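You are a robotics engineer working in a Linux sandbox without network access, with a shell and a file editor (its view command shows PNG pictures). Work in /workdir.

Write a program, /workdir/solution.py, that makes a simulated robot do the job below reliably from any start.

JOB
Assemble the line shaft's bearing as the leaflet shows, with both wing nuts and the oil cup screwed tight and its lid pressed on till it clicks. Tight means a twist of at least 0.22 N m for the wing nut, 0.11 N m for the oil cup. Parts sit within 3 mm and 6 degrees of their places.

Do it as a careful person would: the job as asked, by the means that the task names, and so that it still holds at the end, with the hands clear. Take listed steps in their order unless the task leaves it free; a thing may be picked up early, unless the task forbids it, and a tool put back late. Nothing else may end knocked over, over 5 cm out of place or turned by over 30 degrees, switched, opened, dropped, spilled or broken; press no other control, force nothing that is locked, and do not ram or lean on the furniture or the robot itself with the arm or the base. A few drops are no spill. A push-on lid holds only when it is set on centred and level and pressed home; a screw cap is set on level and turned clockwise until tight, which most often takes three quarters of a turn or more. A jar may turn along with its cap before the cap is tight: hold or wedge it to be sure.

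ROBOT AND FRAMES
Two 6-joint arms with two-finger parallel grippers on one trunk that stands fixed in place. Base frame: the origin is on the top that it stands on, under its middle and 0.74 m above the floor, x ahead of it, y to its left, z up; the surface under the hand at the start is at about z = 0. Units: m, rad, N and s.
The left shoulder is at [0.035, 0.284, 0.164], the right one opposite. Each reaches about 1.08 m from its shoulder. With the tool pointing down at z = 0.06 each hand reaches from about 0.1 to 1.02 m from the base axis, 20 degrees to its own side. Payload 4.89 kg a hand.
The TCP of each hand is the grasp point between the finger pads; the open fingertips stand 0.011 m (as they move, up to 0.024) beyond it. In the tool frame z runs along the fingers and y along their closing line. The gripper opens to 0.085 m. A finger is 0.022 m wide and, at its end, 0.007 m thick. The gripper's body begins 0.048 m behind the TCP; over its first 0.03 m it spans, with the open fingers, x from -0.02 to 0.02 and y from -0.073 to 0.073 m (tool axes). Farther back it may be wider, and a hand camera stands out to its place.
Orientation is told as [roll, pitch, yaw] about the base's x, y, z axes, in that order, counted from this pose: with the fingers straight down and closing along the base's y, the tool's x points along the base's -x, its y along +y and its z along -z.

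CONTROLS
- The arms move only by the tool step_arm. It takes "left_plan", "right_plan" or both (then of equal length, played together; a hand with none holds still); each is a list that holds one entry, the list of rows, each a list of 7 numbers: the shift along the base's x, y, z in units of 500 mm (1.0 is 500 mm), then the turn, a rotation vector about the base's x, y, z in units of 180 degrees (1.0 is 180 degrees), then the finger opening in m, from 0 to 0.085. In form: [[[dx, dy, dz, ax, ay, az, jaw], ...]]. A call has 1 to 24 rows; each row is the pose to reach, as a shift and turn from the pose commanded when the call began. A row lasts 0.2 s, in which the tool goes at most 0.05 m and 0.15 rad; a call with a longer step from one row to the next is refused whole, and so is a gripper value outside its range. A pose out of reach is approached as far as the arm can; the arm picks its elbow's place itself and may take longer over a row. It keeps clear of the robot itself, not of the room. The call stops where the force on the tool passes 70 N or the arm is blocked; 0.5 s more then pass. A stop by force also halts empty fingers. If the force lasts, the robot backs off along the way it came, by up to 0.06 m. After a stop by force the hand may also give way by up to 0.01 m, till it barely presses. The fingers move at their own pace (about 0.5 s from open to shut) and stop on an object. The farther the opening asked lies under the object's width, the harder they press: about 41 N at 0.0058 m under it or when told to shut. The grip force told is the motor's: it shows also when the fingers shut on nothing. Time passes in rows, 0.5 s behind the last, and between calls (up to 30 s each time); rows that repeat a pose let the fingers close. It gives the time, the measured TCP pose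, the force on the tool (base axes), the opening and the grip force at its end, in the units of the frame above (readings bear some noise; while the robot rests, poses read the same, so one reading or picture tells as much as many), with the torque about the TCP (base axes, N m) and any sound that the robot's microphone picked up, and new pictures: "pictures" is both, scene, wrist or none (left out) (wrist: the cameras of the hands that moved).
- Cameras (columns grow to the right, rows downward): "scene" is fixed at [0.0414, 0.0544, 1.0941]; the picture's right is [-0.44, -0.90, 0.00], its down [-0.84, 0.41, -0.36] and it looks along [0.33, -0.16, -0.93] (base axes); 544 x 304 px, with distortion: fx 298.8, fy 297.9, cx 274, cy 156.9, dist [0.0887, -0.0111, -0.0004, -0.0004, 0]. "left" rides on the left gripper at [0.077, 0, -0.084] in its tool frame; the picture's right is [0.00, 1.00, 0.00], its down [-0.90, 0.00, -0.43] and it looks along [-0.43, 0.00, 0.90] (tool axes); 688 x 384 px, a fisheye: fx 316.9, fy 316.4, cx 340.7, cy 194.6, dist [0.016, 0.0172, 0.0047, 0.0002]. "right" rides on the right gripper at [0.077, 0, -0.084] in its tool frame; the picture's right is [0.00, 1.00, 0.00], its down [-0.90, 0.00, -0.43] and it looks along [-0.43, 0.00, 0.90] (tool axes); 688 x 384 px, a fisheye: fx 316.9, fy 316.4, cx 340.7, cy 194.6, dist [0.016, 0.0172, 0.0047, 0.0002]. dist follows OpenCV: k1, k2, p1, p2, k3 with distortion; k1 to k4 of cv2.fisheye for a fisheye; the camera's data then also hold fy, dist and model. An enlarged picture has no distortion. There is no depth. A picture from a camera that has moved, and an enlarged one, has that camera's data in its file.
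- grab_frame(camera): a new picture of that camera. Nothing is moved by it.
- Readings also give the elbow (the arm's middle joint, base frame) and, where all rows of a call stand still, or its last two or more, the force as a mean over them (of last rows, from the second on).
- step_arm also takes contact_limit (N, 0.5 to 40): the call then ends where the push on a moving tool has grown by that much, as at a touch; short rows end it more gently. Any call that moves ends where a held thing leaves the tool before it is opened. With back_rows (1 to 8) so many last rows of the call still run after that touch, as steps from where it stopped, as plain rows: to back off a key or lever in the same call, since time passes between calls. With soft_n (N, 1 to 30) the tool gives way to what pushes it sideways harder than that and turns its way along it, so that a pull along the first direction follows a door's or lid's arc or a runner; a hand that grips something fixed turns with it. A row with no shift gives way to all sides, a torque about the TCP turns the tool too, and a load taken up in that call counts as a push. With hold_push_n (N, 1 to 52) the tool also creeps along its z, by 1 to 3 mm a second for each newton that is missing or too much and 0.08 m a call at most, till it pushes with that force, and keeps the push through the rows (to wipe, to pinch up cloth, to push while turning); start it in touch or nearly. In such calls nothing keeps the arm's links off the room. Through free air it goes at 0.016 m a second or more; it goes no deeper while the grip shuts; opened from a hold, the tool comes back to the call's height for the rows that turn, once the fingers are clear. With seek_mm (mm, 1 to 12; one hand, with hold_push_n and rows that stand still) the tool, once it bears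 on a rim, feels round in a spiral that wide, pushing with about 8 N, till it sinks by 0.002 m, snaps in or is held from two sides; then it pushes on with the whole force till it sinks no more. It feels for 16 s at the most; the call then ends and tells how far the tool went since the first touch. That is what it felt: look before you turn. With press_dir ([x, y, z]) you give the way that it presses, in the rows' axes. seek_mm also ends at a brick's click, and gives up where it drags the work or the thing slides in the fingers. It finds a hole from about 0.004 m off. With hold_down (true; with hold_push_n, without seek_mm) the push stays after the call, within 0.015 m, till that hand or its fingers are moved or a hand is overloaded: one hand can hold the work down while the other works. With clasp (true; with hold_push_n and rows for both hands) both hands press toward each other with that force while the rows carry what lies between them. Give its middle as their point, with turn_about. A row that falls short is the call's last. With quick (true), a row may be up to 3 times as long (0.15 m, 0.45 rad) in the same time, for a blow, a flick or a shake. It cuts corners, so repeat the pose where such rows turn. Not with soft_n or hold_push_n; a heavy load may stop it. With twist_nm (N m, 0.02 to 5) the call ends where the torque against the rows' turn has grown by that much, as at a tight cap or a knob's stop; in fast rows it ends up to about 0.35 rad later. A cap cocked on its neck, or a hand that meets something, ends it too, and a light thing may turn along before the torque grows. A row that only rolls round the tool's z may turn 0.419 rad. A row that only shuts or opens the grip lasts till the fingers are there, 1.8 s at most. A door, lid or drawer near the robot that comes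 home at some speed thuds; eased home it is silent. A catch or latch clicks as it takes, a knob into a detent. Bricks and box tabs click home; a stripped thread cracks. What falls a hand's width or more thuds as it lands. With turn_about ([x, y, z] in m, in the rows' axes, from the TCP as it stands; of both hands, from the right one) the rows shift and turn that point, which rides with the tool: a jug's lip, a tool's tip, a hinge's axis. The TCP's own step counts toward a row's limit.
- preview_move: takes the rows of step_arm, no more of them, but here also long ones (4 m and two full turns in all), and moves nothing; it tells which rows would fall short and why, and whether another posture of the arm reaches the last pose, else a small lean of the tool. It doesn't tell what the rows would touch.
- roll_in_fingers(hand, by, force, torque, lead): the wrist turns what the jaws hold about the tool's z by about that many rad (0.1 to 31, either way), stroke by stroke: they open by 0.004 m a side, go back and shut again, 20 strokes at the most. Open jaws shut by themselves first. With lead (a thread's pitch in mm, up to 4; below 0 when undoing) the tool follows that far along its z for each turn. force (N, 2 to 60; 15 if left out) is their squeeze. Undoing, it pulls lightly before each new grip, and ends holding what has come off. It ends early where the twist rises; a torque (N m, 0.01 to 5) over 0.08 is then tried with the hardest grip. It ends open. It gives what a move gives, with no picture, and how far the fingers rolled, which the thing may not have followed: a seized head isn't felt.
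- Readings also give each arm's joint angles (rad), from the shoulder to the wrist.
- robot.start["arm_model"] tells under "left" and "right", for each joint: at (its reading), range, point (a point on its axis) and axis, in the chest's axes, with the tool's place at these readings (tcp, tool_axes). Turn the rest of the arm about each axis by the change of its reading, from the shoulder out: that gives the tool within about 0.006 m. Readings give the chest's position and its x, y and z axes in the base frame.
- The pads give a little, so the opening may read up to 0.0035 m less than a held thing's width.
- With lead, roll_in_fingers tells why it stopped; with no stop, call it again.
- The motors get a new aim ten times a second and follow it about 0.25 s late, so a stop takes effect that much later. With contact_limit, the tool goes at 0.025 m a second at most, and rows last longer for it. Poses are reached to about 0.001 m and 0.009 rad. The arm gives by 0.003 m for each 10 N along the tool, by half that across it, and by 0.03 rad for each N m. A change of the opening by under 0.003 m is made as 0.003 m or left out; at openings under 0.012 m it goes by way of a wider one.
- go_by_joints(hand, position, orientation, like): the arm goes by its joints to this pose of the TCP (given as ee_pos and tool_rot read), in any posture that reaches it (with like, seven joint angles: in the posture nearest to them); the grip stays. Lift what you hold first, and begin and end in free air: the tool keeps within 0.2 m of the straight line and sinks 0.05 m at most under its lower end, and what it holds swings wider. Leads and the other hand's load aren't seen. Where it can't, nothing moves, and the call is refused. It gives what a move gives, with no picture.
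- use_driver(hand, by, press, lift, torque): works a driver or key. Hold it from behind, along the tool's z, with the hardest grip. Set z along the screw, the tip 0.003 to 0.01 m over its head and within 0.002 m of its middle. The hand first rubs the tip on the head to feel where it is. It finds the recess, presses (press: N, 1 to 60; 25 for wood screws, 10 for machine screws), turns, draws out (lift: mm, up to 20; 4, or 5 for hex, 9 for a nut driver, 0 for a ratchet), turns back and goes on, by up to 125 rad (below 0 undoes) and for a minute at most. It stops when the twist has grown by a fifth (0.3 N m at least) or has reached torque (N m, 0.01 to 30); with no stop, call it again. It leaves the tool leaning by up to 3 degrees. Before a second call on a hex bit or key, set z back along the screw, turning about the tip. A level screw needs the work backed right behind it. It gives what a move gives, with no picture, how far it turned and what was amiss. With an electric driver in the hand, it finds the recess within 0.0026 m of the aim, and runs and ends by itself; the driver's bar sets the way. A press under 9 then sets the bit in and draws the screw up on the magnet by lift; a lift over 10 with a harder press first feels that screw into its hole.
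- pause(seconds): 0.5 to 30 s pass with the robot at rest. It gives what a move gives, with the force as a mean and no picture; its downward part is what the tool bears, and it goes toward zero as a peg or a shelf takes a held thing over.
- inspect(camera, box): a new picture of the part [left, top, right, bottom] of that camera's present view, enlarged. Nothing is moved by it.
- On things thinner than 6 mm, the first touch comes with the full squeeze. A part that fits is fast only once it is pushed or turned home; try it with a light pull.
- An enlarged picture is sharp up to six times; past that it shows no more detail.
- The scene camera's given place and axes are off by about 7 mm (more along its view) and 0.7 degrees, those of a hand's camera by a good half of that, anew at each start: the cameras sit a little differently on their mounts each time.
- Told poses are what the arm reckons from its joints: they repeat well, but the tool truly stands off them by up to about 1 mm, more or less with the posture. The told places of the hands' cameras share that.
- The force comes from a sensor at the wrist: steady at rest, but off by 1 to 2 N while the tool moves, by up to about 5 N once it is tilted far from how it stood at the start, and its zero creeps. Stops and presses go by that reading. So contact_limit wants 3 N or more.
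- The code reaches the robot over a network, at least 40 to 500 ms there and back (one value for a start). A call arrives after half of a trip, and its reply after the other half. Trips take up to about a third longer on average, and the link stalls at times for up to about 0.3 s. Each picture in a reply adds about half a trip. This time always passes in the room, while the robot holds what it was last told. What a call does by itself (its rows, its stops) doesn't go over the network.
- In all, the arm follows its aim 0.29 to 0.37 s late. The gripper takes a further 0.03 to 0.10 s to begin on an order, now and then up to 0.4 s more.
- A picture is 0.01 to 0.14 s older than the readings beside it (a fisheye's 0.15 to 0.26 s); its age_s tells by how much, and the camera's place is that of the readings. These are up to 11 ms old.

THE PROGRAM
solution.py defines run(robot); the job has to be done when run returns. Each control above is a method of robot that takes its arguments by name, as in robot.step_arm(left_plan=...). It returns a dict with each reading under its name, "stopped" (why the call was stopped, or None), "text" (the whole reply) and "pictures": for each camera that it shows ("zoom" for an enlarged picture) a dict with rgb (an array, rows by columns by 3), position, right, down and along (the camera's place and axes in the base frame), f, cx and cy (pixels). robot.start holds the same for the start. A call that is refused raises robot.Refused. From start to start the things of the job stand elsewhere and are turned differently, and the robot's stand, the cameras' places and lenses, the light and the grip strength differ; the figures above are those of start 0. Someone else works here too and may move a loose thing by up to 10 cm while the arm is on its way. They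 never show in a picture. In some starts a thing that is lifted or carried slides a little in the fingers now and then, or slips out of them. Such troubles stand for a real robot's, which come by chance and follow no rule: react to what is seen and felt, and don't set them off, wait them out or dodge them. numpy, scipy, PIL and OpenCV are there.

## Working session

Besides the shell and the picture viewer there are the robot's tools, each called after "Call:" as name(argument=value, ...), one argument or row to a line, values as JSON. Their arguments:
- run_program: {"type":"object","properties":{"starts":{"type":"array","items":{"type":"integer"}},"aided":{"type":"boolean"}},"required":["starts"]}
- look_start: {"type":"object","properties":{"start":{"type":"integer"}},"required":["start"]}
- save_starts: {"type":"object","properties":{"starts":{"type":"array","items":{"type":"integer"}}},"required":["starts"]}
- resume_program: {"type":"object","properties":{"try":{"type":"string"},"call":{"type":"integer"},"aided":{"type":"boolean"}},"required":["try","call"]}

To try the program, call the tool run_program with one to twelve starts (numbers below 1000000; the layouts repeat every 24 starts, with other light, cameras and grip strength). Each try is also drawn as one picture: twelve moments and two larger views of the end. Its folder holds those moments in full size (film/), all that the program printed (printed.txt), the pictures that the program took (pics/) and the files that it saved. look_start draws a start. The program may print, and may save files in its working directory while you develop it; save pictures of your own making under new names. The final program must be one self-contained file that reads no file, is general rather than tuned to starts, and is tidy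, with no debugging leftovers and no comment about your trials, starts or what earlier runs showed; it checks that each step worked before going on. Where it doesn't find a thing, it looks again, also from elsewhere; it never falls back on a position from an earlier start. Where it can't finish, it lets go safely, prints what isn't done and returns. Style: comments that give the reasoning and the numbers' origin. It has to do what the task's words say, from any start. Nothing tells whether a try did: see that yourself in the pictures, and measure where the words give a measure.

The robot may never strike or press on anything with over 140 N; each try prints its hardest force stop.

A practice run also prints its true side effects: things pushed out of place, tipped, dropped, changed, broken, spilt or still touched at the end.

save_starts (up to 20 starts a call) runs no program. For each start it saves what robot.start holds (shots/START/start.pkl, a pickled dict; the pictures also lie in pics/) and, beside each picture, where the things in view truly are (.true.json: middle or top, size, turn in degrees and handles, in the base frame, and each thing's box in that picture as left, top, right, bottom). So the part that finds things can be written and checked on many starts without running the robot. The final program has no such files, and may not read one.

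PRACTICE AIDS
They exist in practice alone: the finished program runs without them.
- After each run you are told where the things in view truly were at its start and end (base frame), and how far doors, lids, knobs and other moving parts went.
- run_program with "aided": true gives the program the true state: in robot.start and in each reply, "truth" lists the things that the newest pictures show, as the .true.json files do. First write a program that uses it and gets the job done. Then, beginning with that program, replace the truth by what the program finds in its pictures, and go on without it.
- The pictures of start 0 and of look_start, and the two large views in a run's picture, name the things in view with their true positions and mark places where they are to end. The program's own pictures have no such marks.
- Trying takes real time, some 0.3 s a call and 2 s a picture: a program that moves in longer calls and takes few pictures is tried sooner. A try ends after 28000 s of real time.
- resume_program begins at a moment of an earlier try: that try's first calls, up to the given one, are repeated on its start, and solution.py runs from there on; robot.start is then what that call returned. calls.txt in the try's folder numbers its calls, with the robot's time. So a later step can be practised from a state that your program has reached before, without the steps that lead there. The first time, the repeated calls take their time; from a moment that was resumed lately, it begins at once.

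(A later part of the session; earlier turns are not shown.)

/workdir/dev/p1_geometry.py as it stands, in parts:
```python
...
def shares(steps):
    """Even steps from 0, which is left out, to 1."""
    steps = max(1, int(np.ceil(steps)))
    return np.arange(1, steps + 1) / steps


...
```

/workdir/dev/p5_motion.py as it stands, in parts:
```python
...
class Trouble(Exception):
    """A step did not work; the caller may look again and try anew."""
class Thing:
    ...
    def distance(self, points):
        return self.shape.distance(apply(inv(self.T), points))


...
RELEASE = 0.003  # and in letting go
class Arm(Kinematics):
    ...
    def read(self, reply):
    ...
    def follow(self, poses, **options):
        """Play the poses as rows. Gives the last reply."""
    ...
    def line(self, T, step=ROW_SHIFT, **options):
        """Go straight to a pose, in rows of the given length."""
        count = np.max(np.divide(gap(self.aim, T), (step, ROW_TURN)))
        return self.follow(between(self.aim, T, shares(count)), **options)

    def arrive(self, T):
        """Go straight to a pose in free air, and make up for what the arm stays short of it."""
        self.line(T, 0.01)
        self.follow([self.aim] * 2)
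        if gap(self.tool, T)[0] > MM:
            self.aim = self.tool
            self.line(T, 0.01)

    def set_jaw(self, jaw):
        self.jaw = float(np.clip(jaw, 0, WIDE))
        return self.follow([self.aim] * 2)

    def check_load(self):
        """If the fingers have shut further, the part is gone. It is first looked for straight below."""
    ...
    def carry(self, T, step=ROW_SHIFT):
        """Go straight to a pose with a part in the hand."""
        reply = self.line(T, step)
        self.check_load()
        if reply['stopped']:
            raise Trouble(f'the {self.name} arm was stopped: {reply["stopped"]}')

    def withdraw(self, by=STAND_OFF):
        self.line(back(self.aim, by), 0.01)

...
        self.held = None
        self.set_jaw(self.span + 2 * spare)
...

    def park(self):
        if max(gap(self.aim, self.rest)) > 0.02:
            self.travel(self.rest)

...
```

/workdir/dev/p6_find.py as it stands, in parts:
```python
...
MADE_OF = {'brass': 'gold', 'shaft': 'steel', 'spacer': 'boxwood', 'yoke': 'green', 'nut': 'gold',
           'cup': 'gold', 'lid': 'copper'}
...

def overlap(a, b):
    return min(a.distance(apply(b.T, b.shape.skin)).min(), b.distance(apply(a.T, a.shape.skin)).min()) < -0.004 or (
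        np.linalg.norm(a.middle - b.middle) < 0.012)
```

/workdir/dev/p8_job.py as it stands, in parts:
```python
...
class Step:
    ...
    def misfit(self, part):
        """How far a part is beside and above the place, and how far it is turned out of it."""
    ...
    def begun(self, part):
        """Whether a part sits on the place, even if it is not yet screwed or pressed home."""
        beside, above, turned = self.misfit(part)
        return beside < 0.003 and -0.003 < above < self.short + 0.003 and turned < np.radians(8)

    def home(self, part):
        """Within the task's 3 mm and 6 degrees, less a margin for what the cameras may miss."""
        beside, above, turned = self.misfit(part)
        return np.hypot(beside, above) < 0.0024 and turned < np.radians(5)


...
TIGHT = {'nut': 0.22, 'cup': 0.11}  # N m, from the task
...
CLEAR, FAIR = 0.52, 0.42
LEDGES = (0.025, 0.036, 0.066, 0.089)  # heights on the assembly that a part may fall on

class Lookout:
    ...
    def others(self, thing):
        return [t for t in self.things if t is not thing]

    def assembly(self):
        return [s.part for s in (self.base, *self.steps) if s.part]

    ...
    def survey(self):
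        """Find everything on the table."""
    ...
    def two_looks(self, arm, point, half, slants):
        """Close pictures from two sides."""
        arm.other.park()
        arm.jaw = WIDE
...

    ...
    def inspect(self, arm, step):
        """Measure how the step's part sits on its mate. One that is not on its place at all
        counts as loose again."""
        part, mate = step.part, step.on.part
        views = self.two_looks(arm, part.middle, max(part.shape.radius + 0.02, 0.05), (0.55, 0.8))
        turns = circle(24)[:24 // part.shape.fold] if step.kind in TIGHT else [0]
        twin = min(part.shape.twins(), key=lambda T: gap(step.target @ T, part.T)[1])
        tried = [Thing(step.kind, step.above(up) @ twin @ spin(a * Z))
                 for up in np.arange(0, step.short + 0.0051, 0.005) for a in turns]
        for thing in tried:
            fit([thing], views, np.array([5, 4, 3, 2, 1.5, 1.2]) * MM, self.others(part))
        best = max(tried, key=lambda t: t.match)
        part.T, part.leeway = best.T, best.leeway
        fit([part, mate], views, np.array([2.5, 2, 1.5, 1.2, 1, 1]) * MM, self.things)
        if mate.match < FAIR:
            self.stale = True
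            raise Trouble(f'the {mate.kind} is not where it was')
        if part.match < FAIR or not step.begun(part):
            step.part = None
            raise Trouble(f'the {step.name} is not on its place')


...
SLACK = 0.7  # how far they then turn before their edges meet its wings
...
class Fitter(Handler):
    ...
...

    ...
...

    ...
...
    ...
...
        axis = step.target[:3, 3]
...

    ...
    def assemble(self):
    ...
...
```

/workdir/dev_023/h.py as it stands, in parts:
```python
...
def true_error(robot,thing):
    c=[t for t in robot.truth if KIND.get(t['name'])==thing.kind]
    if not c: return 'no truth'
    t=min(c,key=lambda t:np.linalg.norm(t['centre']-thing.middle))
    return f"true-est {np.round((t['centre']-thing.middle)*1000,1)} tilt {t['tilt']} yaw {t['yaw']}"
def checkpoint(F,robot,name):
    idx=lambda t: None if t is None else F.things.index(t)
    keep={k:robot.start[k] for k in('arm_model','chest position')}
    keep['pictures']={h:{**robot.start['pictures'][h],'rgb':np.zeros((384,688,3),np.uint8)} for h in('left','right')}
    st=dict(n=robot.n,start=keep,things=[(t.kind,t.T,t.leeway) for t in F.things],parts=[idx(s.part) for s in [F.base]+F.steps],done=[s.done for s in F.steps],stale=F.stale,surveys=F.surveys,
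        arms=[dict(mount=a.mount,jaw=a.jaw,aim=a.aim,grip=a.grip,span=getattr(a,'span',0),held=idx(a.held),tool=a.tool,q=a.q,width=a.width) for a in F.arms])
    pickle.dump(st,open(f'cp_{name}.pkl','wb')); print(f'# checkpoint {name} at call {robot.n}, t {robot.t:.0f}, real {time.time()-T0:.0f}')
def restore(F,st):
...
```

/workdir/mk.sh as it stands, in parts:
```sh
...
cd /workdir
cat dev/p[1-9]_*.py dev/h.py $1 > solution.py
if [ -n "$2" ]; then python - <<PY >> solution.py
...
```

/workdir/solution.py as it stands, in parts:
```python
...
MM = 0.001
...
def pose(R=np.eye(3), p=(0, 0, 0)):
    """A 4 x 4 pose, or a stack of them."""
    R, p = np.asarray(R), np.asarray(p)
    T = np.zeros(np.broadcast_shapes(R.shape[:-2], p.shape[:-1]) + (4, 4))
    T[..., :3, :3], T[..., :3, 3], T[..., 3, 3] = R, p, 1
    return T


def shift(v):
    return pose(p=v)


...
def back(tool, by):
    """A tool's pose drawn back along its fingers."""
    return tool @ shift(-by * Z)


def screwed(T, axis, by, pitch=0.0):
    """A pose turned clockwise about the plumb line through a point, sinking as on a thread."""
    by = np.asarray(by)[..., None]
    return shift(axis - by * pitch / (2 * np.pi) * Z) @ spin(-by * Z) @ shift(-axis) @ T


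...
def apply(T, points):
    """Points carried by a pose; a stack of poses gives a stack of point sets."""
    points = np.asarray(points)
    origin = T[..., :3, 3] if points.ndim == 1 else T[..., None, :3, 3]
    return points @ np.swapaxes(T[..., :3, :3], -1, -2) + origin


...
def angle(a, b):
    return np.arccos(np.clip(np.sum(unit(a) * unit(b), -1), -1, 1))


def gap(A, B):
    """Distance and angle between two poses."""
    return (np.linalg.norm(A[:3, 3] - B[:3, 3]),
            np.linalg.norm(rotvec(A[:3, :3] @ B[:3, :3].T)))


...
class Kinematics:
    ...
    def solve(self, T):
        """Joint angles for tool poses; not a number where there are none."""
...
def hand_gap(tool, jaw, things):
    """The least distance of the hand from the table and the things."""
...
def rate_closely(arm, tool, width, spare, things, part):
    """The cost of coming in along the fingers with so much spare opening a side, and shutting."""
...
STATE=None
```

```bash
                if cost < np.inf and (room := hands_apart(giver, taker)) > 1.5 * MM:
                    pairs.append((cost + tightness(room), giver, taker))
        for cost, giver, taker in sorted(pairs, key=first)[:12]:
            extra, where = meeting(giver, taker, part, things)
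            if where is not None:
                plans.append((cost + extra + 2, giver, taker, where))
            if len(plans) == 3:
                break
        return plans

    def take(self, pick, part, tool):
        """Come in along the fingers, feeling for anything in the way, and shut them on the part."""
        arm = pick.arm
        arm.set_jaw(pick.width + 2 * pick.spare)
        arm.arrive(back(tool, 0.025))
        if arm.line(tool, 0.003, contact_limit=6)['stopped']:
            if gap(arm.aim, tool)[0] > 0.002:
                arm.withdraw()
                raise Trouble(f'the fingers met something on the way to the {part.kind}')
            arm.line(back(arm.aim, 0.7 * MM))
        arm.set_jaw(pick.width - FIRM)
        arm.pause(0.5)
        # The pads' give takes up to 3.5 mm off the reading.
        if not -0.0045 < arm.width - pick.width < 0.003 or arm.width < 0.002:
            arm.set_jaw(max(arm.width, pick.width) + 2 * pick.spare)
            arm.withdraw()
            raise Trouble(f'the fingers did not shut on the {part.kind} as they should')
        arm.held, arm.grip, arm.span = part, inv(pick.grasp), pick.width

    def pick_up(self, pick, part, views):
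        arm, before = pick.arm, part.T
        arm.other.park()
        self.tried.append(part.T @ pick.grasp)
        arm.jaw = WIDE
        arm.travel(back(part.T @ pick.grasp, STAND_OFF))
        arm.pause(SETTLE)
        # A last look, in case it was moved meanwhile.
        view = arm.picture(part.middle, part.shape.radius + 0.015)
        if self.confirm(part.kind, part.T, view, MM, self.others(part)) < FAIR:
            raise Trouble(f'the {part.kind} has moved')
        fit([part], views + [view], [1.5 * MM, 1.2 * MM, MM], self.others(part))
        self.take(pick, part, shift(part.middle - apply(before, part.shape.middle)) @ before @ pick.grasp)
        arm.carry(shift(0.04 * Z) @ arm.aim, 0.008)

    def hand_over(self, giver, taker, where):
        """Pass the part on. Both cameras measure it from afar, and again from close by."""
        a, b, part = giver.arm, taker.arm, giver.arm.held
        a.travel(where @ giver.grasp)
        b.jaw = WIDE
        b.travel(back(where @ taker.grasp, PARTING))
        for away in (PARTING, 0.03):
            b.line(back(part.T @ taker.grasp, away), 0.01)
            b.pause(SETTLE)
            self.gauge(a, [arm.picture(part.middle, part.shape.radius + 0.015) for arm in (a, b)])
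            if hands_apart(giver._replace(grasp=inv(a.grip)), taker) < 0:
                b.withdraw()
                raise Trouble(f'the {part.kind} has slid in the fingers')
            if away == PARTING:
                a.carry(where @ inv(a.grip))
                b.set_jaw(taker.width + 2 * SPARES[0])
        self.take(taker, part, part.T @ taker.grasp)
        a.let_go(SPARES[0], PARTING)

    def put_down(self, arm):
        """Lay what the hand holds on a free, flat spot."""
        part, things = arm.held, self.others(arm.held)
        arm.other.park()
        spots = np.array(list(itertools.product(
            np.arange(0.2, 0.5, 0.02), -arm.side * np.arange(0, 0.43, 0.02), (0, 0.01))))
        disc = np.concatenate([r * heading(circle(24)) for r in np.arange(0, part.shape.radius + 0.03, 0.008)])
        uneven = np.abs(distance_from(things, spots[:, None] + disc + 0.006 * Z) - 0.006) > 0.002
        spots = spots[np.argsort(5 * uneven.mean(1) + uneven.any(1)
                                 + np.linalg.norm(spots - (0.36, -0.25 * arm.side, 0), axis=1))]
        attitudes = [arm.aim[:3, :3]] * bool(angle(arm.aim[:3, 2], -Z) < 1.0) + [DOWN]
        for R, spot, yaw in itertools.product(attitudes, spots[:30], (0, 0.8, -0.8, 1.6, -1.6, 2.4, -2.4, 3.1)):
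            tool = pose(turn(yaw * Z) @ R)
            low = apply(tool, np.vstack([apply(arm.grip, part.shape.skin), pad_points(arm.span)]))[:, 2].min()
            tool[:3, 3] = spot - np.r_[apply(tool @ arm.grip, part.shape.middle)[:2], low]
            if rate_closely(arm, shift(0.003 * Z) @ tool, arm.span, SPARES[0], things, None) < 0.5:
                arm.travel(shift(0.03 * Z) @ tool)
                arm.line(shift(-0.002 * Z) @ tool, 0.003, contact_limit=5)
                arm.let_go(SPARES[0])
                return
        raise Trouble(f'there is no free spot for the {part.kind}')

    def fetch(self, step, part, views):
        """Bring the part into a hand, held so that it can be mounted. Gives that arm."""
        plan = self.plan(step, part)
        if not plan:
            near = self.nearest_arm(part)
            for pick in (rough_picks(near, part, self.others(part), self.tried)
                         or rough_picks(near.other, part, self.others(part), self.tried))[:1]:
                self.pick_up(pick, part, views)
                self.put_down(pick.arm)
            raise Trouble(f'the {part.kind} lay where it could not be taken for mounting')
        pick, taker, where = plan
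        self.pick_up(pick, part, views)
        if taker:
            self.hand_over(pick, taker, where)
        return (taker or pick).arm


# ------------------------------------------------------------------- mounting

PITCH = 1.5 * MM  # of the studs and the cup, from the turns that they take to go down
ATTEMPTS = 14  # for each step


class Fitter(Handler):
    """Mounts the parts."""

    def watch(self, arm, point, half):
        """A picture by the other arm, from the side that the working hand's camera can't see."""
        part, own = arm.held, unit(apply(arm.tool, LENS[:3, 3]) - point)
        skin = apply(part.T, part.shape.skin[::4])

        def cost(tools):
            eyes = apply(tools, LENS[:3, 3])
            hidden = [hands_hide([(arm.tool, arm.width)], eye, skin).mean() for eye in eyes]
            return 1.5 * np.abs(unit(eyes - point) @ own) + 2 * np.array(hidden)

        arm.other.jaw = WIDE
        return arm.other.look(point, half, 0.25, (0.8, 1.0, 1.2), cost)

    def line_up(self, arm, step):
        """Hold the part just over its place. Each camera sees part and place in one picture,
        so the arms' own errors drop out."""
        part = arm.held
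        tool = self.placing(arm, step, part, arm.grip, arm.span)[1]
        if tool is None:
            raise Trouble(f'the {step.name} can not be set in as it is held')
        twin = inv(step.above(step.short)) @ tool @ arm.grip
        # The first look is from above the whole assembly, in case that was moved meanwhile.
        top = max(apply(t.T, t.shape.skin)[:, 2].max() for t in self.assembly())
        height = max(step.hover, top - apply(step.target, part.shape.skin)[:, 2].min()) + 0.008
        arm.other.park()
        arm.travel(step.above(height) @ twin @ inv(arm.grip))
        for n in range(4):
            place = apply(step.target, part.shape.middle)
            point = (part.middle + place) / 2
            half = max(part.shape.radius + 0.015, 0.04) + np.linalg.norm(point - place)
            if n:
                arm.pause(SETTLE)
            views = [arm.other.picture(point, half) if n else self.watch(arm, point, half),
                     arm.picture(point, half)]
            self.gauge(arm, views, step.on.part)
            if step.on is self.base:
                self.ride_along()
            tool = step.above(step.hover) @ twin @ inv(arm.grip)
            if rate_closely(arm, tool, arm.span, RELEASE, self.others(part), None) == np.inf:
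                raise Trouble(f'the {part.kind} has slid in the fingers')
            off, tilt = gap(part.T, tool @ arm.grip)
            # The aim is moved by what is missing, as the arm stands a little off its aim.
            arm.carry(tool @ inv(arm.tool) @ arm.aim, 0.01)
            if off < MM and tilt < 0.025:
                return

    def lower(self, arm, step):
        """Take the part straight down to where the first grip ends, feeling round if it
        catches on a rim. Gives how far above that it stays."""
        part = arm.held
        for n in range(3):
            if n < 2:  # the force sensor may stop a move without a touch, so that is tried twice
                way = step.misfit(part)[1] - step.short + MM
                arm.line(shift(-way * Z) @ arm.aim, 0.002, contact_limit=6)
            else:
                arm.follow([arm.aim] * 5, hold_push_n=8, seek_mm=3, press_dir=[0, 0, -1])
            arm.check_load()
            if step.misfit(part)[1] < step.short + 1.5 * MM:
                break
        return step.misfit(part)[1] - step.short

    def set_in(self, arm, step):
        """Mount a part that only has to be laid in its place."""
        # Guided by seat or stud, it may sink the last millimetres by itself.
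        if self.lower(arm, step) > 0.005:
            arm.carry(shift(step.hover * Z) @ arm.aim, 0.005)
            raise Trouble(f'the {step.name} does not go in')
        step.part = arm.held
        arm.let_go()

    def stroke(self, arm, axis, by, twist, step):
        """Turn clockwise along the thread, in rows of 'step'. Gives whether the twist rose."""
        reply = arm.follow(screwed(arm.aim, axis, by * shares(by / step), PITCH), twist_nm=twist)
        return 'torque' in reply['stopped']

    def start_thread(self, arm, step):
        """Set a screwed part on, give it half a turn and try it with a light pull."""
        part = arm.held
        self.lower(arm, step)
        arm.other.park()
        self.stroke(arm, part.T[:3, 3], np.pi, TIGHT[step.kind], 0.2)
        arm.check_load()
        seated, aim = part.T, arm.aim
        arm.line(shift(0.006 * Z) @ arm.aim, 0.001, contact_limit=4)
        if part.T[2, 3] > seated[2, 3] + 0.003:
            arm.carry(shift(step.hover * Z) @ arm.aim, 0.005)
            raise Trouble(f'the thread of the {step.name} does not take')
        arm.line(aim)
        step.part = part
        arm.let_go()

    def tighten(self, arm, axis, zero, goal):
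        """Turn on in small steps till the twist, read at rest, passes the goal. Gives the
        highest reading."""
        highest = 0.0
        for _ in range(20):
            arm.follow([screwed(arm.aim, axis, 0.025)] * 4)
            highest = max(highest, arm.torque[2] - zero)
            if highest > goal:
                break
        return highest

    def over_screw(self, arm, step, reach):
        """Bring the hand over a screwed part. Gives the point on its axis, and the tool's pose
        at the start of a stroke once the part is home, with the fingertips 'reach' above its foot."""
        axis = np.r_[step.part.T[:2, 3], step.target[2, 3]]
        cost, start = self.wound_up(arm, pose(DOWN, axis + (reach + fingertip(arm.jaw)) * Z), axis,
                                    self.things)
        if cost == np.inf:
            raise Trouble(f'the wrist has no room to turn the {step.name}')
        arm.other.park()
        arm.travel(shift((step.short + 0.03) * Z) @ start)
        return axis, start

    def swing_back(self, arm, T):
        """Roll the wrist back to a pose, against the way that it screws, and settle there."""
        by = abs(arm.q[5] - arm.solve(T)[5])
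        arm.follow(screwed(T, T[:3, 3], by * (1 - shares(by / 0.35))))
        arm.arrive(T)

    def screw_nut(self, arm, step):
        """Run a wing nut down and tighten it. The pads would slip on it, so the fingers stay
        open round its hub and push the wings like a fork, half a turn at a stroke."""
        nut, lift = step.part, shift(0.024 * Z)
        arm.jaw = FORK
        # The fingertips reach to 6 mm above the nut's foot; its wings are 25 mm high.
        axis, start = self.over_screw(arm, step, 0.006)
        height = max(0.0, step.misfit(nut)[1])
        wings = np.arctan2(start[1, 0], start[0, 0]) - np.arctan2(nut.T[1, 0], nut.T[0, 0])
        for _ in range(int(2 * step.short / PITCH) + 10):
            # The fork comes down where the wings are, or up to 0.3 rad ahead of them.
            lead = max(0.0, (wings + 0.3) % np.pi - 0.3)
            down = screwed(shift(height * Z) @ start, axis, lead)
            self.swing_back(arm, lift @ screwed(down, axis, -lead))
            arm.follow(screwed(arm.aim, axis, lead * shares(lead / 0.35)))
            arm.line(down, 0.004, contact_limit=5)
            if arm.tool[2, 3] > down[2, 3] + 0.004:  # it came down on them
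                arm.line(lift @ down)
                wings += 0.8
                continue
            zero, twist = arm.torque[2], 0.0
            # A stop takes effect late, so the last strokes are slow.
            if self.stroke(arm, axis, np.pi + SLACK - lead, 0.15, 0.15 if height > 0.0025 else 0.06):
                # Twice the asked twist covers the sensor's noise.
                twist = self.tighten(arm, axis, zero, 2 * TIGHT['nut'])
            wings = abs(arm.q[5] - arm.solve(start)[5]) - SLACK
            height = max(0.0, height - max(0.0, wings - lead) * PITCH / (2 * np.pi))
            arm.line(screwed(arm.aim, axis, -0.3))
            arm.line(lift @ arm.aim)
            if twist > 2 * TIGHT['nut']:
                return
        raise Trouble(f'the {step.name} does not get tight')

    def screw_cup(self, arm, step):
        """Screw the oil cup in by its wall, half a turn at a grip."""
        width = 0.03
        arm.jaw = width + 2 * SPARES[0]
        axis, start = self.over_screw(arm, step, 0.021)
        height, twist = max(0.0, step.misfit(step.part)[1]), 0.0
        arm.line(shift(height * Z) @ start, 0.004, contact_limit=5)
        for _ in range(int(2 * step.short / PITCH) + 8):
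            self.swing_back(arm, shift(height * Z) @ start)
            arm.pause(0.5)
            zero, before, twist = arm.torque[2], twist, 0.0
            arm.set_jaw(width - FIRM)
            if arm.width < width - 0.005:
                break
            if self.stroke(arm, axis, np.pi, 0.08, 0.15 if height > 0.0015 else 0.08) or not height:
                twist = self.tighten(arm, axis, zero, 2 * TIGHT['cup'])
            height = max(0.0, height - abs(arm.q[5] - arm.solve(start)[5]) * PITCH / (2 * np.pi))
            arm.set_jaw(width + 2 * SPARES[0])
            # A weak grip may slip short of twice the asked twist; then two grips have to agree.
            if twist > 2 * TIGHT['cup'] or min(twist, before) > 1.5 * TIGHT['cup']:
                arm.withdraw()
                return
        arm.set_jaw(width + 2 * SPARES[0])
        arm.withdraw()
        raise Trouble('the oil cup does not get tight')

    def press_lid(self, arm, step):
        """Press the lid on with the shut fingertips on its knob, harder each time, till it clicks."""
        arm.jaw = 0.0
        knob = np.r_[step.part.T[:2, 3], step.target[2, 3] + 0.023 + fingertip(0)]
        tool = screwed(self.wound_up(arm, pose(DOWN, knob), knob, self.things)[1], knob, SWEEP / 2)
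        arm.other.park()
        arm.travel(shift(0.025 * Z) @ tool)
        arm.arrive(shift((step.short + 0.008) * Z) @ tool)
        arm.line(tool, 0.002, contact_limit=5)
        for push in (18, 28, 38):
            arm.follow([arm.aim] * 10, hold_push_n=push)
            if self.clicked():
                break
        arm.withdraw()
        if not self.clicked():
            raise Trouble('the lid does not click')

    def clicked(self):
        return any(word in sound for arm in self.arms for sound in arm.heard for word in ('click', 'snap'))

    def put_on(self, step):
        """Find a part for the step and set it on its place. Gives the arm that did it."""
        if self.loose(step.kind) and not self.stale:
            self.glance(self.nearest_arm(self.loose(step.kind)[0]))
        if self.stale or not self.loose(step.kind):
            self.survey()
        if not self.loose(step.kind):
            raise Trouble(f'no {step.kind} is found')
        # First comes one that has fallen on the assembly, then the one that needs least turning over.
        part = min(self.loose(step.kind), key=lambda t: angle(t.T[:3, 2], step.target[:3, 2])
                   * (not t.shape.flips) - 4 * (self.base.part.distance(t.middle) < 0.015 + t.shape.radius / 2))
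        views = self.examine(part)
        if step.kind not in TIGHT and step.begun(part):
            step.part = part
            return self.handiest(step)
        arm = self.fetch(step, part, views)
        self.line_up(arm, step)
        for each in self.arms:
            each.heard.clear()
        (self.start_thread if step.kind in TIGHT else self.set_in)(arm, step)
        return arm

    def handiest(self, step):
        """The arm that has most room to work on the step's place from above."""
        axis = step.target[:3, 3]
        return min(self.arms, key=lambda arm: self.wound_up(arm, pose(DOWN, axis + 0.04 * Z), axis, self.things)[0])

    def mount(self, step):
        """Do a step, or go on with one that was begun, and see that it is done."""
        if step.part:
            if self.stale:
                self.survey()
            arm = self.handiest(step)
            self.inspect(arm, step)
        else:
            arm = self.put_on(step)
        finish = {'nut': self.screw_nut, 'cup': self.screw_cup, 'lid': self.press_lid}.get(step.kind)
        if finish:
            finish(arm, step)
        self.inspect(arm, step)
        if not step.home(step.part):
            if not finish:
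                step.part = None
            raise Trouble(f'the {step.name} does not sit right')
        step.part.leeway, step.done = SEATED, True
        self.ride_along()

    def empty_hands(self):
        for arm in self.arms:
            with contextlib.suppress(Trouble):
                arm.check_load()
            if arm.held:
                self.put_down(arm)

    def do(self, step):
        """Try a step till it is done, each time from what is seen anew."""
        self.tried = []
        for _ in range(ATTEMPTS):
            try:
                self.empty_hands()
                self.mount(step)
                return
            except Trouble as trouble:
                print(f'{step.name}: {trouble}')

    def assemble(self):
        for arm in self.arms:
            # Before anything is known, the hands rise above the leaflet's 0.27 m and draw back.
            x, y, z = arm.tool[:3, 3]
            arm.line(pose(DOWN, (min(x, 0.45), y, max(z, 0.34))))
        for step in self.steps:
            self.do(step)
            if not step.done:
                break

    def stand_clear(self):
        """End with both hands empty and away from the work."""
        with contextlib.suppress(Trouble):
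            self.empty_hands()
        for arm in self.arms:
            with contextlib.suppress(Trouble):
                if arm.held:  # there was no way to a free spot, so it is set down where it is
                    arm.line(shift(-arm.tool[2, 3] * Z) @ arm.aim, 0.005, contact_limit=5)
                    arm.let_go()
                arm.jaw = WIDE
                arm.park()
E
cat > dev/p9_run.py <<'E'


def run(robot):
    fitter = Fitter(robot)
    fitter.assemble()
    fitter.stand_clear()
    undone = [step.name for step in fitter.steps if not step.done]
    print('Not done: ' + ', '.join(undone) if undone else 'The bearing is assembled.')
E
python - <<'E'
def sub(f,a,b):
    s=open(f).read(); assert s.count(a)==1,(f,a); open(f,'w').write(s.replace(a,b))
sub('dev/p5_motion.py','''    def let_go(self, spare=RELEASE):
        self.held = None
        self.set_jaw(self.span + 2 * spare)
        self.withdraw()''','''    def let_go(self, spare=RELEASE, by=STAND_OFF):
        self.held = None
        self.set_jaw(self.span + 2 * spare)
        self.withdraw(by)''')
sub('dev/p1_geometry.py','X, Y, Z = np.eye(3)\n','X, Y, Z = np.eye(3)\nfirst = operator.itemgetter(0)\n')
sub('dev/p1_geometry.py','import re\n','import operator\nimport re\n')
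sub('dev/p7_grasp.py','key=lambda f: f[0]','key=first')
sub('dev/p8_job.py','''        first = arm.look(point, half, slants=slants)
        return [first, arm.look(point, half, slants=slants, cost=lambda tools: 10.0 * (
            angle(apply(tools, LENS[:3, 3]) - point, first.eye - point) < 0.5))]''','''        view = arm.look(point, half, slants=slants)
        return [view, arm.look(point, half, slants=slants, cost=lambda tools: 10.0 * (
            angle(apply(tools, LENS[:3, 3]) - point, view.eye - point) < 0.5))]''')
E
grep -n "first" dev/p[1-7]*.py | head -20; cat tmp/a.py
```

```text
dev/p1_geometry.py:16:first = operator.itemgetter(0)
dev/p3_arm.py:4:# upper arm and wrist from the first axis, the wrist's cross link, and wrist to TCP.
dev/p3_arm.py:21:    pictures. The two pads come first."""
dev/p3_arm.py:55:    """Distance of points (tool frame) from the hand, leaving out its first boxes."""
dev/p3_arm.py:68:    # as joints() returns them. The first 16 spheres are base, shoulder and upper arm, the
dev/p3_arm.py:117:        """Within the joints' ranges, with the wrist ahead of the first axis."""
dev/p4_view.py:137:    first_view, first_arm = 6 * len(things), 6 * len(things) + 3 * len(views)
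dev/p4_view.py:141:    state[first_arm:] = [x for a in arms for x in (*rotvec(a.mount[:3, :3]), *a.mount[:3, 3])]
dev/p4_view.py:151:            thing, slot = things[i], slice(first_view + 3 * j, first_view + 3 * j + 3)
dev/p4_view.py:159:                k, T = first_arm + 6 * arms.index(views[j].arm), views[j].T
dev/p4_view.py:174:        for thing, d, (total, share) in zip(things, step[:first_view].reshape(-1, 6), matches):
dev/p4_view.py:178:        for arm, d in zip(arms, step[first_arm:].reshape(-1, 6)):
dev/p4_view.py:180:    return state[first_view:first_arm].reshape(-1, 3)
dev/p5_motion.py:149:        """If the fingers have shut further, the part is gone. It is first looked for straight below."""
dev/p6_find.py:68:    """Rough poses of a thing with its middle within 'span' of a place, the likeliest first.
dev/p6_find.py:185:    """The wanted kinds of part among the clues. Clues of a fitting colour are tried first.
dev/p7_grasp.py:132:    """The first few of the candidates (cost, grasp, width) that the whole arm has room for."""
dev/p7_grasp.py:181:    return checked(arm, part, things, sorted(found, key=first)[:100], 5)
exec(open('dev/fake.py').read())
kinds=sys.argv[3].split(',') if len(sys.argv)>3 else None
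for f in RUNS[int(sys.argv[1]):int(sys.argv[2])]:
    F=world(f); print(f)
    for step in F.steps:
        parts=F.loose(step.kind)
        if not parts: step.part=Thing(step.kind,step.target); F.things.append(step.part); continue
        part=min(parts,key=lambda t: angle(t.T[:3,2],step.target[:3,2])*(not t.shape.flips)); t0=time.time()
        if not kinds or step.kind in kinds:
            plan=F.plan(step,part)
            if plan:
                p,t,w=plan; T=part.T@p.grasp
                s=f'{p.arm.name} w{p.width*1000:.0f} sp{p.spare*1000:.0f} cost{p.cost:.1f} tilt{np.degrees(angle(T[:3,2],-Z)):.0f}'
                if t: s+=f' -> w{t.width*1000:.0f} at {np.round(w[:3,3],2)} spread{np.degrees(angle(p.grasp[:3,2],t.grasp[:3,2])):.0f}'
                q=t or p; c,T=F.placing(q.arm,step,part,inv(q.grasp),q.width); s+=f' place {c:.1f}'
            else: s='ROUGH '+' '.join(f'{p.cost:.1f}/w{p.width*1000:.0f}' for p in rough_picks(F.nearest_arm(part),part,F.others(part),[]))
            print(f'  {step.name:17s} {np.round(part.middle,3)} t{np.degrees(angle(part.T[:3,2],Z)):.0f} {s} ({time.time()-t0:.1f}s)')
        part.T=step.target; step.part=part
```

```bash
cd /workdir; python - <<'E'
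def sub(f,a,b):
    s=open(f).read(); assert s.count(a)==1,(f,a,s.count(a)); open(f,'w').write(s.replace(a,b))
p5,p6,p8='dev/p5_motion.py','dev/p6_find.py','dev/p8_job.py'
sub(p5,'''    def set_jaw(self, jaw):''','''    def feel_to(self, T, step, limit=6):
        """Go straight to a pose, but no further than a touch. The force sensor may stop a move
        without one, so it is tried twice. Gives how much of the way is left."""
        for _ in range(2):
            if not self.line(T, step, contact_limit=limit)['stopped'] or gap(self.aim, T)[0] < 0.003:
                break
        return gap(self.aim, T)[0]

    def rolled(self, T):
        """How far the wrist is rolled clockwise from where it would be at a pose."""
        return self.side * (self.q[5] - self.solve(T)[5])

    def set_jaw(self, jaw):''')
sub(p6,'''def overlap(a, b):
    return min(a.distance(apply(b.T, b.shape.skin)).min(), b.distance(apply(a.T, a.shape.skin)).min()) < -0.004 or (
        np.linalg.norm(a.middle - b.middle) < 0.012)''','''def overlap(a, b):
    """Whether two things could not both be where they are."""
    depth = -min(a.distance(apply(b.T, b.shape.skin)).min(), b.distance(apply(a.T, a.shape.skin)).min())
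    return depth > 0.004 or (np.linalg.norm(a.middle - b.middle) < 0.01 and b.kind in MADE_OF)''')
sub(p8,'''        views = self.two_looks(arm, part.middle, max(part.shape.radius + 0.02, 0.05), (0.55, 0.8))''',
'''        place = apply(step.target, part.shape.middle)
        views = self.two_looks(arm, place, max(part.shape.radius + 0.02, 0.05), (0.55, 0.8))''')
sub(p8,'''LEDGES = (0.025, 0.036, 0.066, 0.089)  # heights on the assembly that a part may fall on''',
'''LEDGES = (0.024, 0.036, 0.046, 0.066, 0.078, 0.094, 0.113, 0.145)  # where a fallen part may rest on the assembly''')
sub(p8,'''        if arm.line(tool, 0.003, contact_limit=6)['stopped']:
            if gap(arm.aim, tool)[0] > 0.002:
                arm.withdraw()
                raise Trouble(f'the fingers met something on the way to the {part.kind}')
            arm.line(back(arm.aim, 0.7 * MM))
''','''        left = arm.feel_to(tool, 0.003)
        if left > 0.002:
            arm.withdraw()
            raise Trouble(f'the fingers met something on the way to the {part.kind}')
        if left > 0.1 * MM:  # they touch the table, and reach further as they shut
            arm.line(back(arm.aim, 0.7 * MM))
''')
sub(p8,'''        arm.carry(shift(0.04 * Z) @ arm.aim, 0.008)

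''','''        # The heaviest part, the shaft, weighs 5 N.
        left = arm.feel_to(shift(0.04 * Z) @ arm.aim, 0.005, 14)
        arm.check_load()
        if left > 0.03:
            arm.let_go()
            raise Trouble(f'the {part.kind} is held fast')

''')
sub(p8,'''            if rate_closely(arm, tool, arm.span, RELEASE, self.others(part), None) == np.inf:
''','''            if np.isnan(arm.solve(tool)).any() or hand_gap(tool, arm.span, self.others(part)) < 0:
''')
sub(p8,'''        part = arm.held
        for n in range(3):
            if n < 2:  # the force sensor may stop a move without a touch, so that is tried twice
                way = step.misfit(part)[1] - step.short + MM
                arm.line(shift(-way * Z) @ arm.aim, 0.002, contact_limit=6)
            else:
                arm.follow([arm.aim] * 5, hold_push_n=8, seek_mm=3, press_dir=[0, 0, -1])
            arm.check_load()
            if step.misfit(part)[1] < step.short + 1.5 * MM:
                break
        return step.misfit(part)[1] - step.short
''','''        part = arm.held

        def above():
            arm.check_load()
            return step.misfit(part)[1] - step.short

        arm.feel_to(shift(-(above() + 1.5 * MM) * Z) @ arm.aim, 0.002)
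        if above() > 2 * MM:
            arm.follow([arm.aim] * 5, hold_push_n=8, seek_mm=3, press_dir=[0, 0, -1])
        return above()
''')
sub(p8,'''        arm.other.park()
        self.stroke(arm, part.T[:3, 3], np.pi, TIGHT[step.kind], 0.2)
''','''        arm.other.park()
        arm.line(shift(-0.7 * MM * Z) @ arm.aim)  # about 2 N on the thread
        self.stroke(arm, part.T[:3, 3], np.pi, TIGHT[step.kind], 0.2)
''')
sub(p8,'''        by = abs(arm.q[5] - arm.solve(T)[5])
        arm.follow(screwed(T, T[:3, 3], by * (1 - shares(by / 0.35))))
        arm.arrive(T)
''','''        by = arm.rolled(T) - lead
        T = screwed(T, T[:3, 3], lead)
        arm.follow(screwed(T, T[:3, 3], by * np.r_[1, 1 - shares(abs(by) / 0.35)]))
        arm.arrive(T)
''')
sub(p8,'''    def swing_back(self, arm, T):
        """Roll the wrist back to a pose, against the way that it screws, and settle there."""''','''    def swing_back(self, arm, T, lead=0.0):
        """Roll the wrist back to a pose, or to 'lead' clockwise of it, and settle there."""''')
sub(p8,'''            self.swing_back(arm, lift @ screwed(down, axis, -lead))
            arm.follow(screwed(arm.aim, axis, lead * shares(lead / 0.35)))
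            arm.line(down, 0.004, contact_limit=5)
            if arm.tool[2, 3] > down[2, 3] + 0.004:  # it came down on them
''','''            self.swing_back(arm, lift @ shift(height * Z) @ start, lead)
            if arm.feel_to(down, 0.004, 5) > 0.004:  # it came down on them
''')
sub(p8,"wings = abs(arm.q[5] - arm.solve(start)[5]) - SLACK","wings = arm.rolled(start) - SLACK")
sub(p8,'''        arm.line(shift(height * Z) @ start, 0.004, contact_limit=5)
        for _ in''','''        if arm.feel_to(shift(height * Z) @ start, 0.004, 5) > 0.003:
            arm.withdraw()
            raise Trouble('the fingers do not pass the oil cup')
        for _ in''')
sub(p8,"0.15 if height > 0.0015 else 0.08) or not height:","0.15 if height > 0.0015 else 0.08):")
sub(p8,"height - abs(arm.q[5] - arm.solve(start)[5]) * PITCH","height - arm.rolled(start) * PITCH")
sub(p8,'''    def put_on(self, step):
        """Find a part for the step and set it on its place. Gives the arm that did it."""
''','''    def put_on(self, step, afresh):
        """Find a part for the step and set it on its place. One that lies there already is
        left there, unless it is to be set on afresh. Gives the arm that is to go on with it."""
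''')
sub(p8,"if step.kind not in TIGHT and step.begun(part):","if step.begun(part) and not afresh:")
sub(p8,'''        if step.part:
            if self.stale:
                self.survey()
            arm = self.handiest(step)
            self.inspect(arm, step)
        else:
            arm = self.put_on(step)
''','''        afresh = False
        if step.part:
            if self.stale:
                self.survey()
            arm = self.handiest(step)
            self.inspect(arm, step)
            screwed_down = step.kind in TIGHT and step.misfit(step.part)[1] < step.short - PITCH
            if not (screwed_down or step.home(step.part)):
                step.part, afresh = None, True
        if not step.part:
            arm = self.put_on(step, afresh)
''')
sub(p8,'''            if not finish:
                step.part = None
            raise Trouble(f'the {step.name} does not sit right')''','''            raise Trouble(f'the {step.name} does not sit right')''')
E
cat > dev/e1.py <<'E'
import builtins
def trace(F,robot):
    say=builtins.print
    def both(*a,**k):
        if k.get('loud',True): say(*a,**{x:y for x,y in k.items() if x!='loud'})
        if 'file' not in k: say('#',*a,file=robot.log,flush=True)
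    globals()['print']=both
    def note(*a): both('  ',*a,loud=False)
    F.note=note
    def wrap(name,after):
        f=getattr(F,name)
        def g(*a,**k):
            t0=time.process_time()
            try: r=f(*a,**k)
            except Trouble:
                with contextlib.suppress(Exception): after('TROUBLE',*a,**k)
                raise
            after(r,*a,**k); return r
        setattr(F,name,g)
    R=lambda x,n=2: round(float(x),n)
    mis=lambda s,p: [R(v*1000,1) for v in s.misfit(p)]
    wrap('examine',lambda r,p: note('examine',p.kind,R(p.match),np.round(p.middle,4),R(np.degrees(angle(p.T[:3,2],Z)),0),true_error(robot,p)))
    wrap('confirm',lambda r,kind,*a: note('confirm',kind,R(r)))
    wrap('plan',lambda r,*a: note('plan',r and (r[0].arm.name,R(r[0].cost),R(r[0].width,3),r[0].spare,r[1] and (R(r[1].width,3),np.round(r[2][:3,3],2)))))
    wrap('gauge',lambda r,arm,views,mate=None: note('gauge',R(arm.held.match),mate and R(mate.match),mate and mis(next(s for s in F.steps if not s.done),arm.held)))
    wrap('lower',lambda r,arm,step: note('lower',R(r*1000,1),mis(step,arm.held),arm.force))
    wrap('inspect',lambda r,arm,step: note('inspect',R(step.part.match),R(step.on.part.match),mis(step,step.part),true_error(robot,step.part)))
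    wrap('tighten',lambda r,*a: note('tighten',R(r)))
    wrap('start_thread',lambda r,arm,step: checkpoint(F,robot,f'started{F.steps.index(step)}'))
    def surveyed(r):
        for t in F.things:
            if t not in F.assembly(): note('found',t.kind,np.round(t.middle,3),R(t.match),true_error(robot,t))
        checkpoint(F,robot,f'survey{F.surveys}')
    wrap('survey',surveyed)
    do=F.do
    def traced(step):
        if step.done: return
        note('====',step.name); do(step); checkpoint(F,robot,str(F.steps.index(step)))
    F.do=traced
def whole(F,robot,last=9):
    if STATE:
        for step in F.steps[:last+1]:
            F.do(step)
            if not step.done: break
    else: F.assemble()
    F.stand_clear()
    print('UNDONE',[s.name for s in F.steps if not s.done])
def experiment(F,robot):
    trace(F,robot); whole(F,robot)
E
sed -i "s/; print(f'# checkpoint {name} at call {robot.n}, t {robot.t:.0f}, real {time.time()-T0:.0f}')/; print(f'# checkpoint {name} at call {robot.n}, t {robot.t:.0f}, real {time.time()-T0:.0f}',file=robot.log)/" dev/h.py
sed -i 's/cat dev\/p\[1-9\]_\*.py dev\/h.py \$1/cat dev\/p[1-8]_*.py dev\/h.py $1/' mk.sh
./mk.sh dev/e1.py; python -m pyflakes solution.py 2>/dev/null | head; (python tmp/a.py 0 6 > tmp/a0.txt &  python tmp/a.py 6 12 > tmp/a1.txt; wait); cat tmp/a0.txt tmp/a1.txt | grep -i "rough\|runs\|error" | cut -c1-130
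```

```text
runs/009_start108/shots.pkl
  lid               [ 0.216 -0.213  0.014] t10 ROUGH 0.3/w14 0.5/w14 0.6/w14 0.8/w14 0.9/w14 (6.3s)
runs/009_start109/shots.pkl
  first wing nut    [ 0.36  -0.092  0.01 ] t94 ROUGH 0.7/w38 0.7/w38 0.7/w38 0.9/w12 0.9/w12 (3.8s)
runs/010_start101/shots.pkl
runs/010_start103/shots.pkl
  first wing nut    [ 0.407 -0.329  0.009] t92 ROUGH 0.5/w12 0.5/w12 0.5/w12 0.7/w11 0.7/w11 (2.9s)
  second wing nut   [ 0.391 -0.158  0.018] t95 ROUGH 0.4/w11 0.4/w11 0.7/w12 1.1/w12 1.1/w12 (3.6s)
runs/010_start106/shots.pkl
runs/010_start107/shots.pkl
  first wing nut    [ 0.416 -0.25   0.007] t112 ROUGH 0.6/w11 0.6/w11 1.0/w11 1.0/w11 1.2/w12 (4.5s)
  second wing nut   [ 0.218 -0.317  0.01 ] t129 ROUGH 0.7/w22 0.8/w22 0.9/w22 1.7/w22 2.0/w20 (4.4s)
  lid               [ 0.219 -0.377  0.013] t11 ROUGH 0.4/w32 1.0/w32 1.6/w32 1.7/w14 1.8/w14 (5.7s)
runs/010_start110/shots.pkl
  lower half brass  [0.376 0.419 0.016] t45 ROUGH 0.1/w10 0.1/w10 0.1/w52 0.1/w52 0.3/w54 (2.3s)
  first wing nut    [ 0.43  -0.136  0.008] t93 ROUGH 0.5/w11 0.5/w11 0.9/w11 0.9/w11 1.0/w11 (3.2s)
  second wing nut   [ 0.214 -0.305  0.008] t101 ROUGH 0.9/w12 1.0/w12 1.1/w12 1.1/w12 1.6/w38 (2.7s)
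runs/010_start113/shots.pkl
runs/010_start117/shots.pkl
  lower half brass  [0.388 0.366 0.016] t45 ROUGH 0.2/w52 0.2/w52 0.3/w52 0.3/w52 0.3/w54 (1.8s)
  first wing nut    [ 0.273 -0.409  0.016] t112 ROUGH 0.8/w12 0.8/w12 1.0/w21 1.0/w21 2.0/w22 (3.1s)
runs/010_start118/shots.pkl
  lower half brass  [0.399 0.281 0.018] t7 ROUGH 0.4/w39 0.4/w39 0.6/w53 0.6/w64 0.6/w64 (1.8s)
  first wing nut    [ 0.346 -0.463  0.008] t112 ROUGH 0.7/w22 0.7/w22 0.7/w12 1.2/w12 1.2/w12 (4.1s)
runs/010_start97/shots.pkl
  first wing nut    [ 0.389 -0.091  0.009] t93 ROUGH 0.5/w11 0.5/w11 0.5/w11 0.6/w38 0.6/w38 (2.9s)
runs/010_start99/shots.pkl
  first wing nut    [ 0.358 -0.225  0.017] t112 ROUGH 0.7/w12 0.7/w12 1.1/w12 1.8/w11 1.8/w11 (3.3s)
```

```bash
cd /workdir; wc -l dev/*.py; ls runs | tail -20
```

```text
    42 dev/ba.py
    42 dev/collect.py
    39 dev/dims.py
    48 dev/dims2.py
    49 dev/e1.py
    13 dev/e2.py
    15 dev/fake.py
    62 dev/h.py
    30 dev/off.py
   319 dev/p1_geometry.py
    59 dev/p2_models.py
   157 dev/p3_arm.py
   182 dev/p4_view.py
   333 dev/p5_motion.py
   217 dev/p6_find.py
   223 dev/p7_grasp.py
   784 dev/p8_job.py
     8 dev/p9_run.py
    15 dev/sets.py
    57 dev/x0.py
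  2694 total
011_start101
011_start108
011_start97
012_start101
012_start108
012_start97
013_start108
014_start108
015_start108
016_start108
017_start108
018_start101
019_start101
020_start101
021_start101
022_start101
023_start101
023_start103
023_start106
023_start110
```

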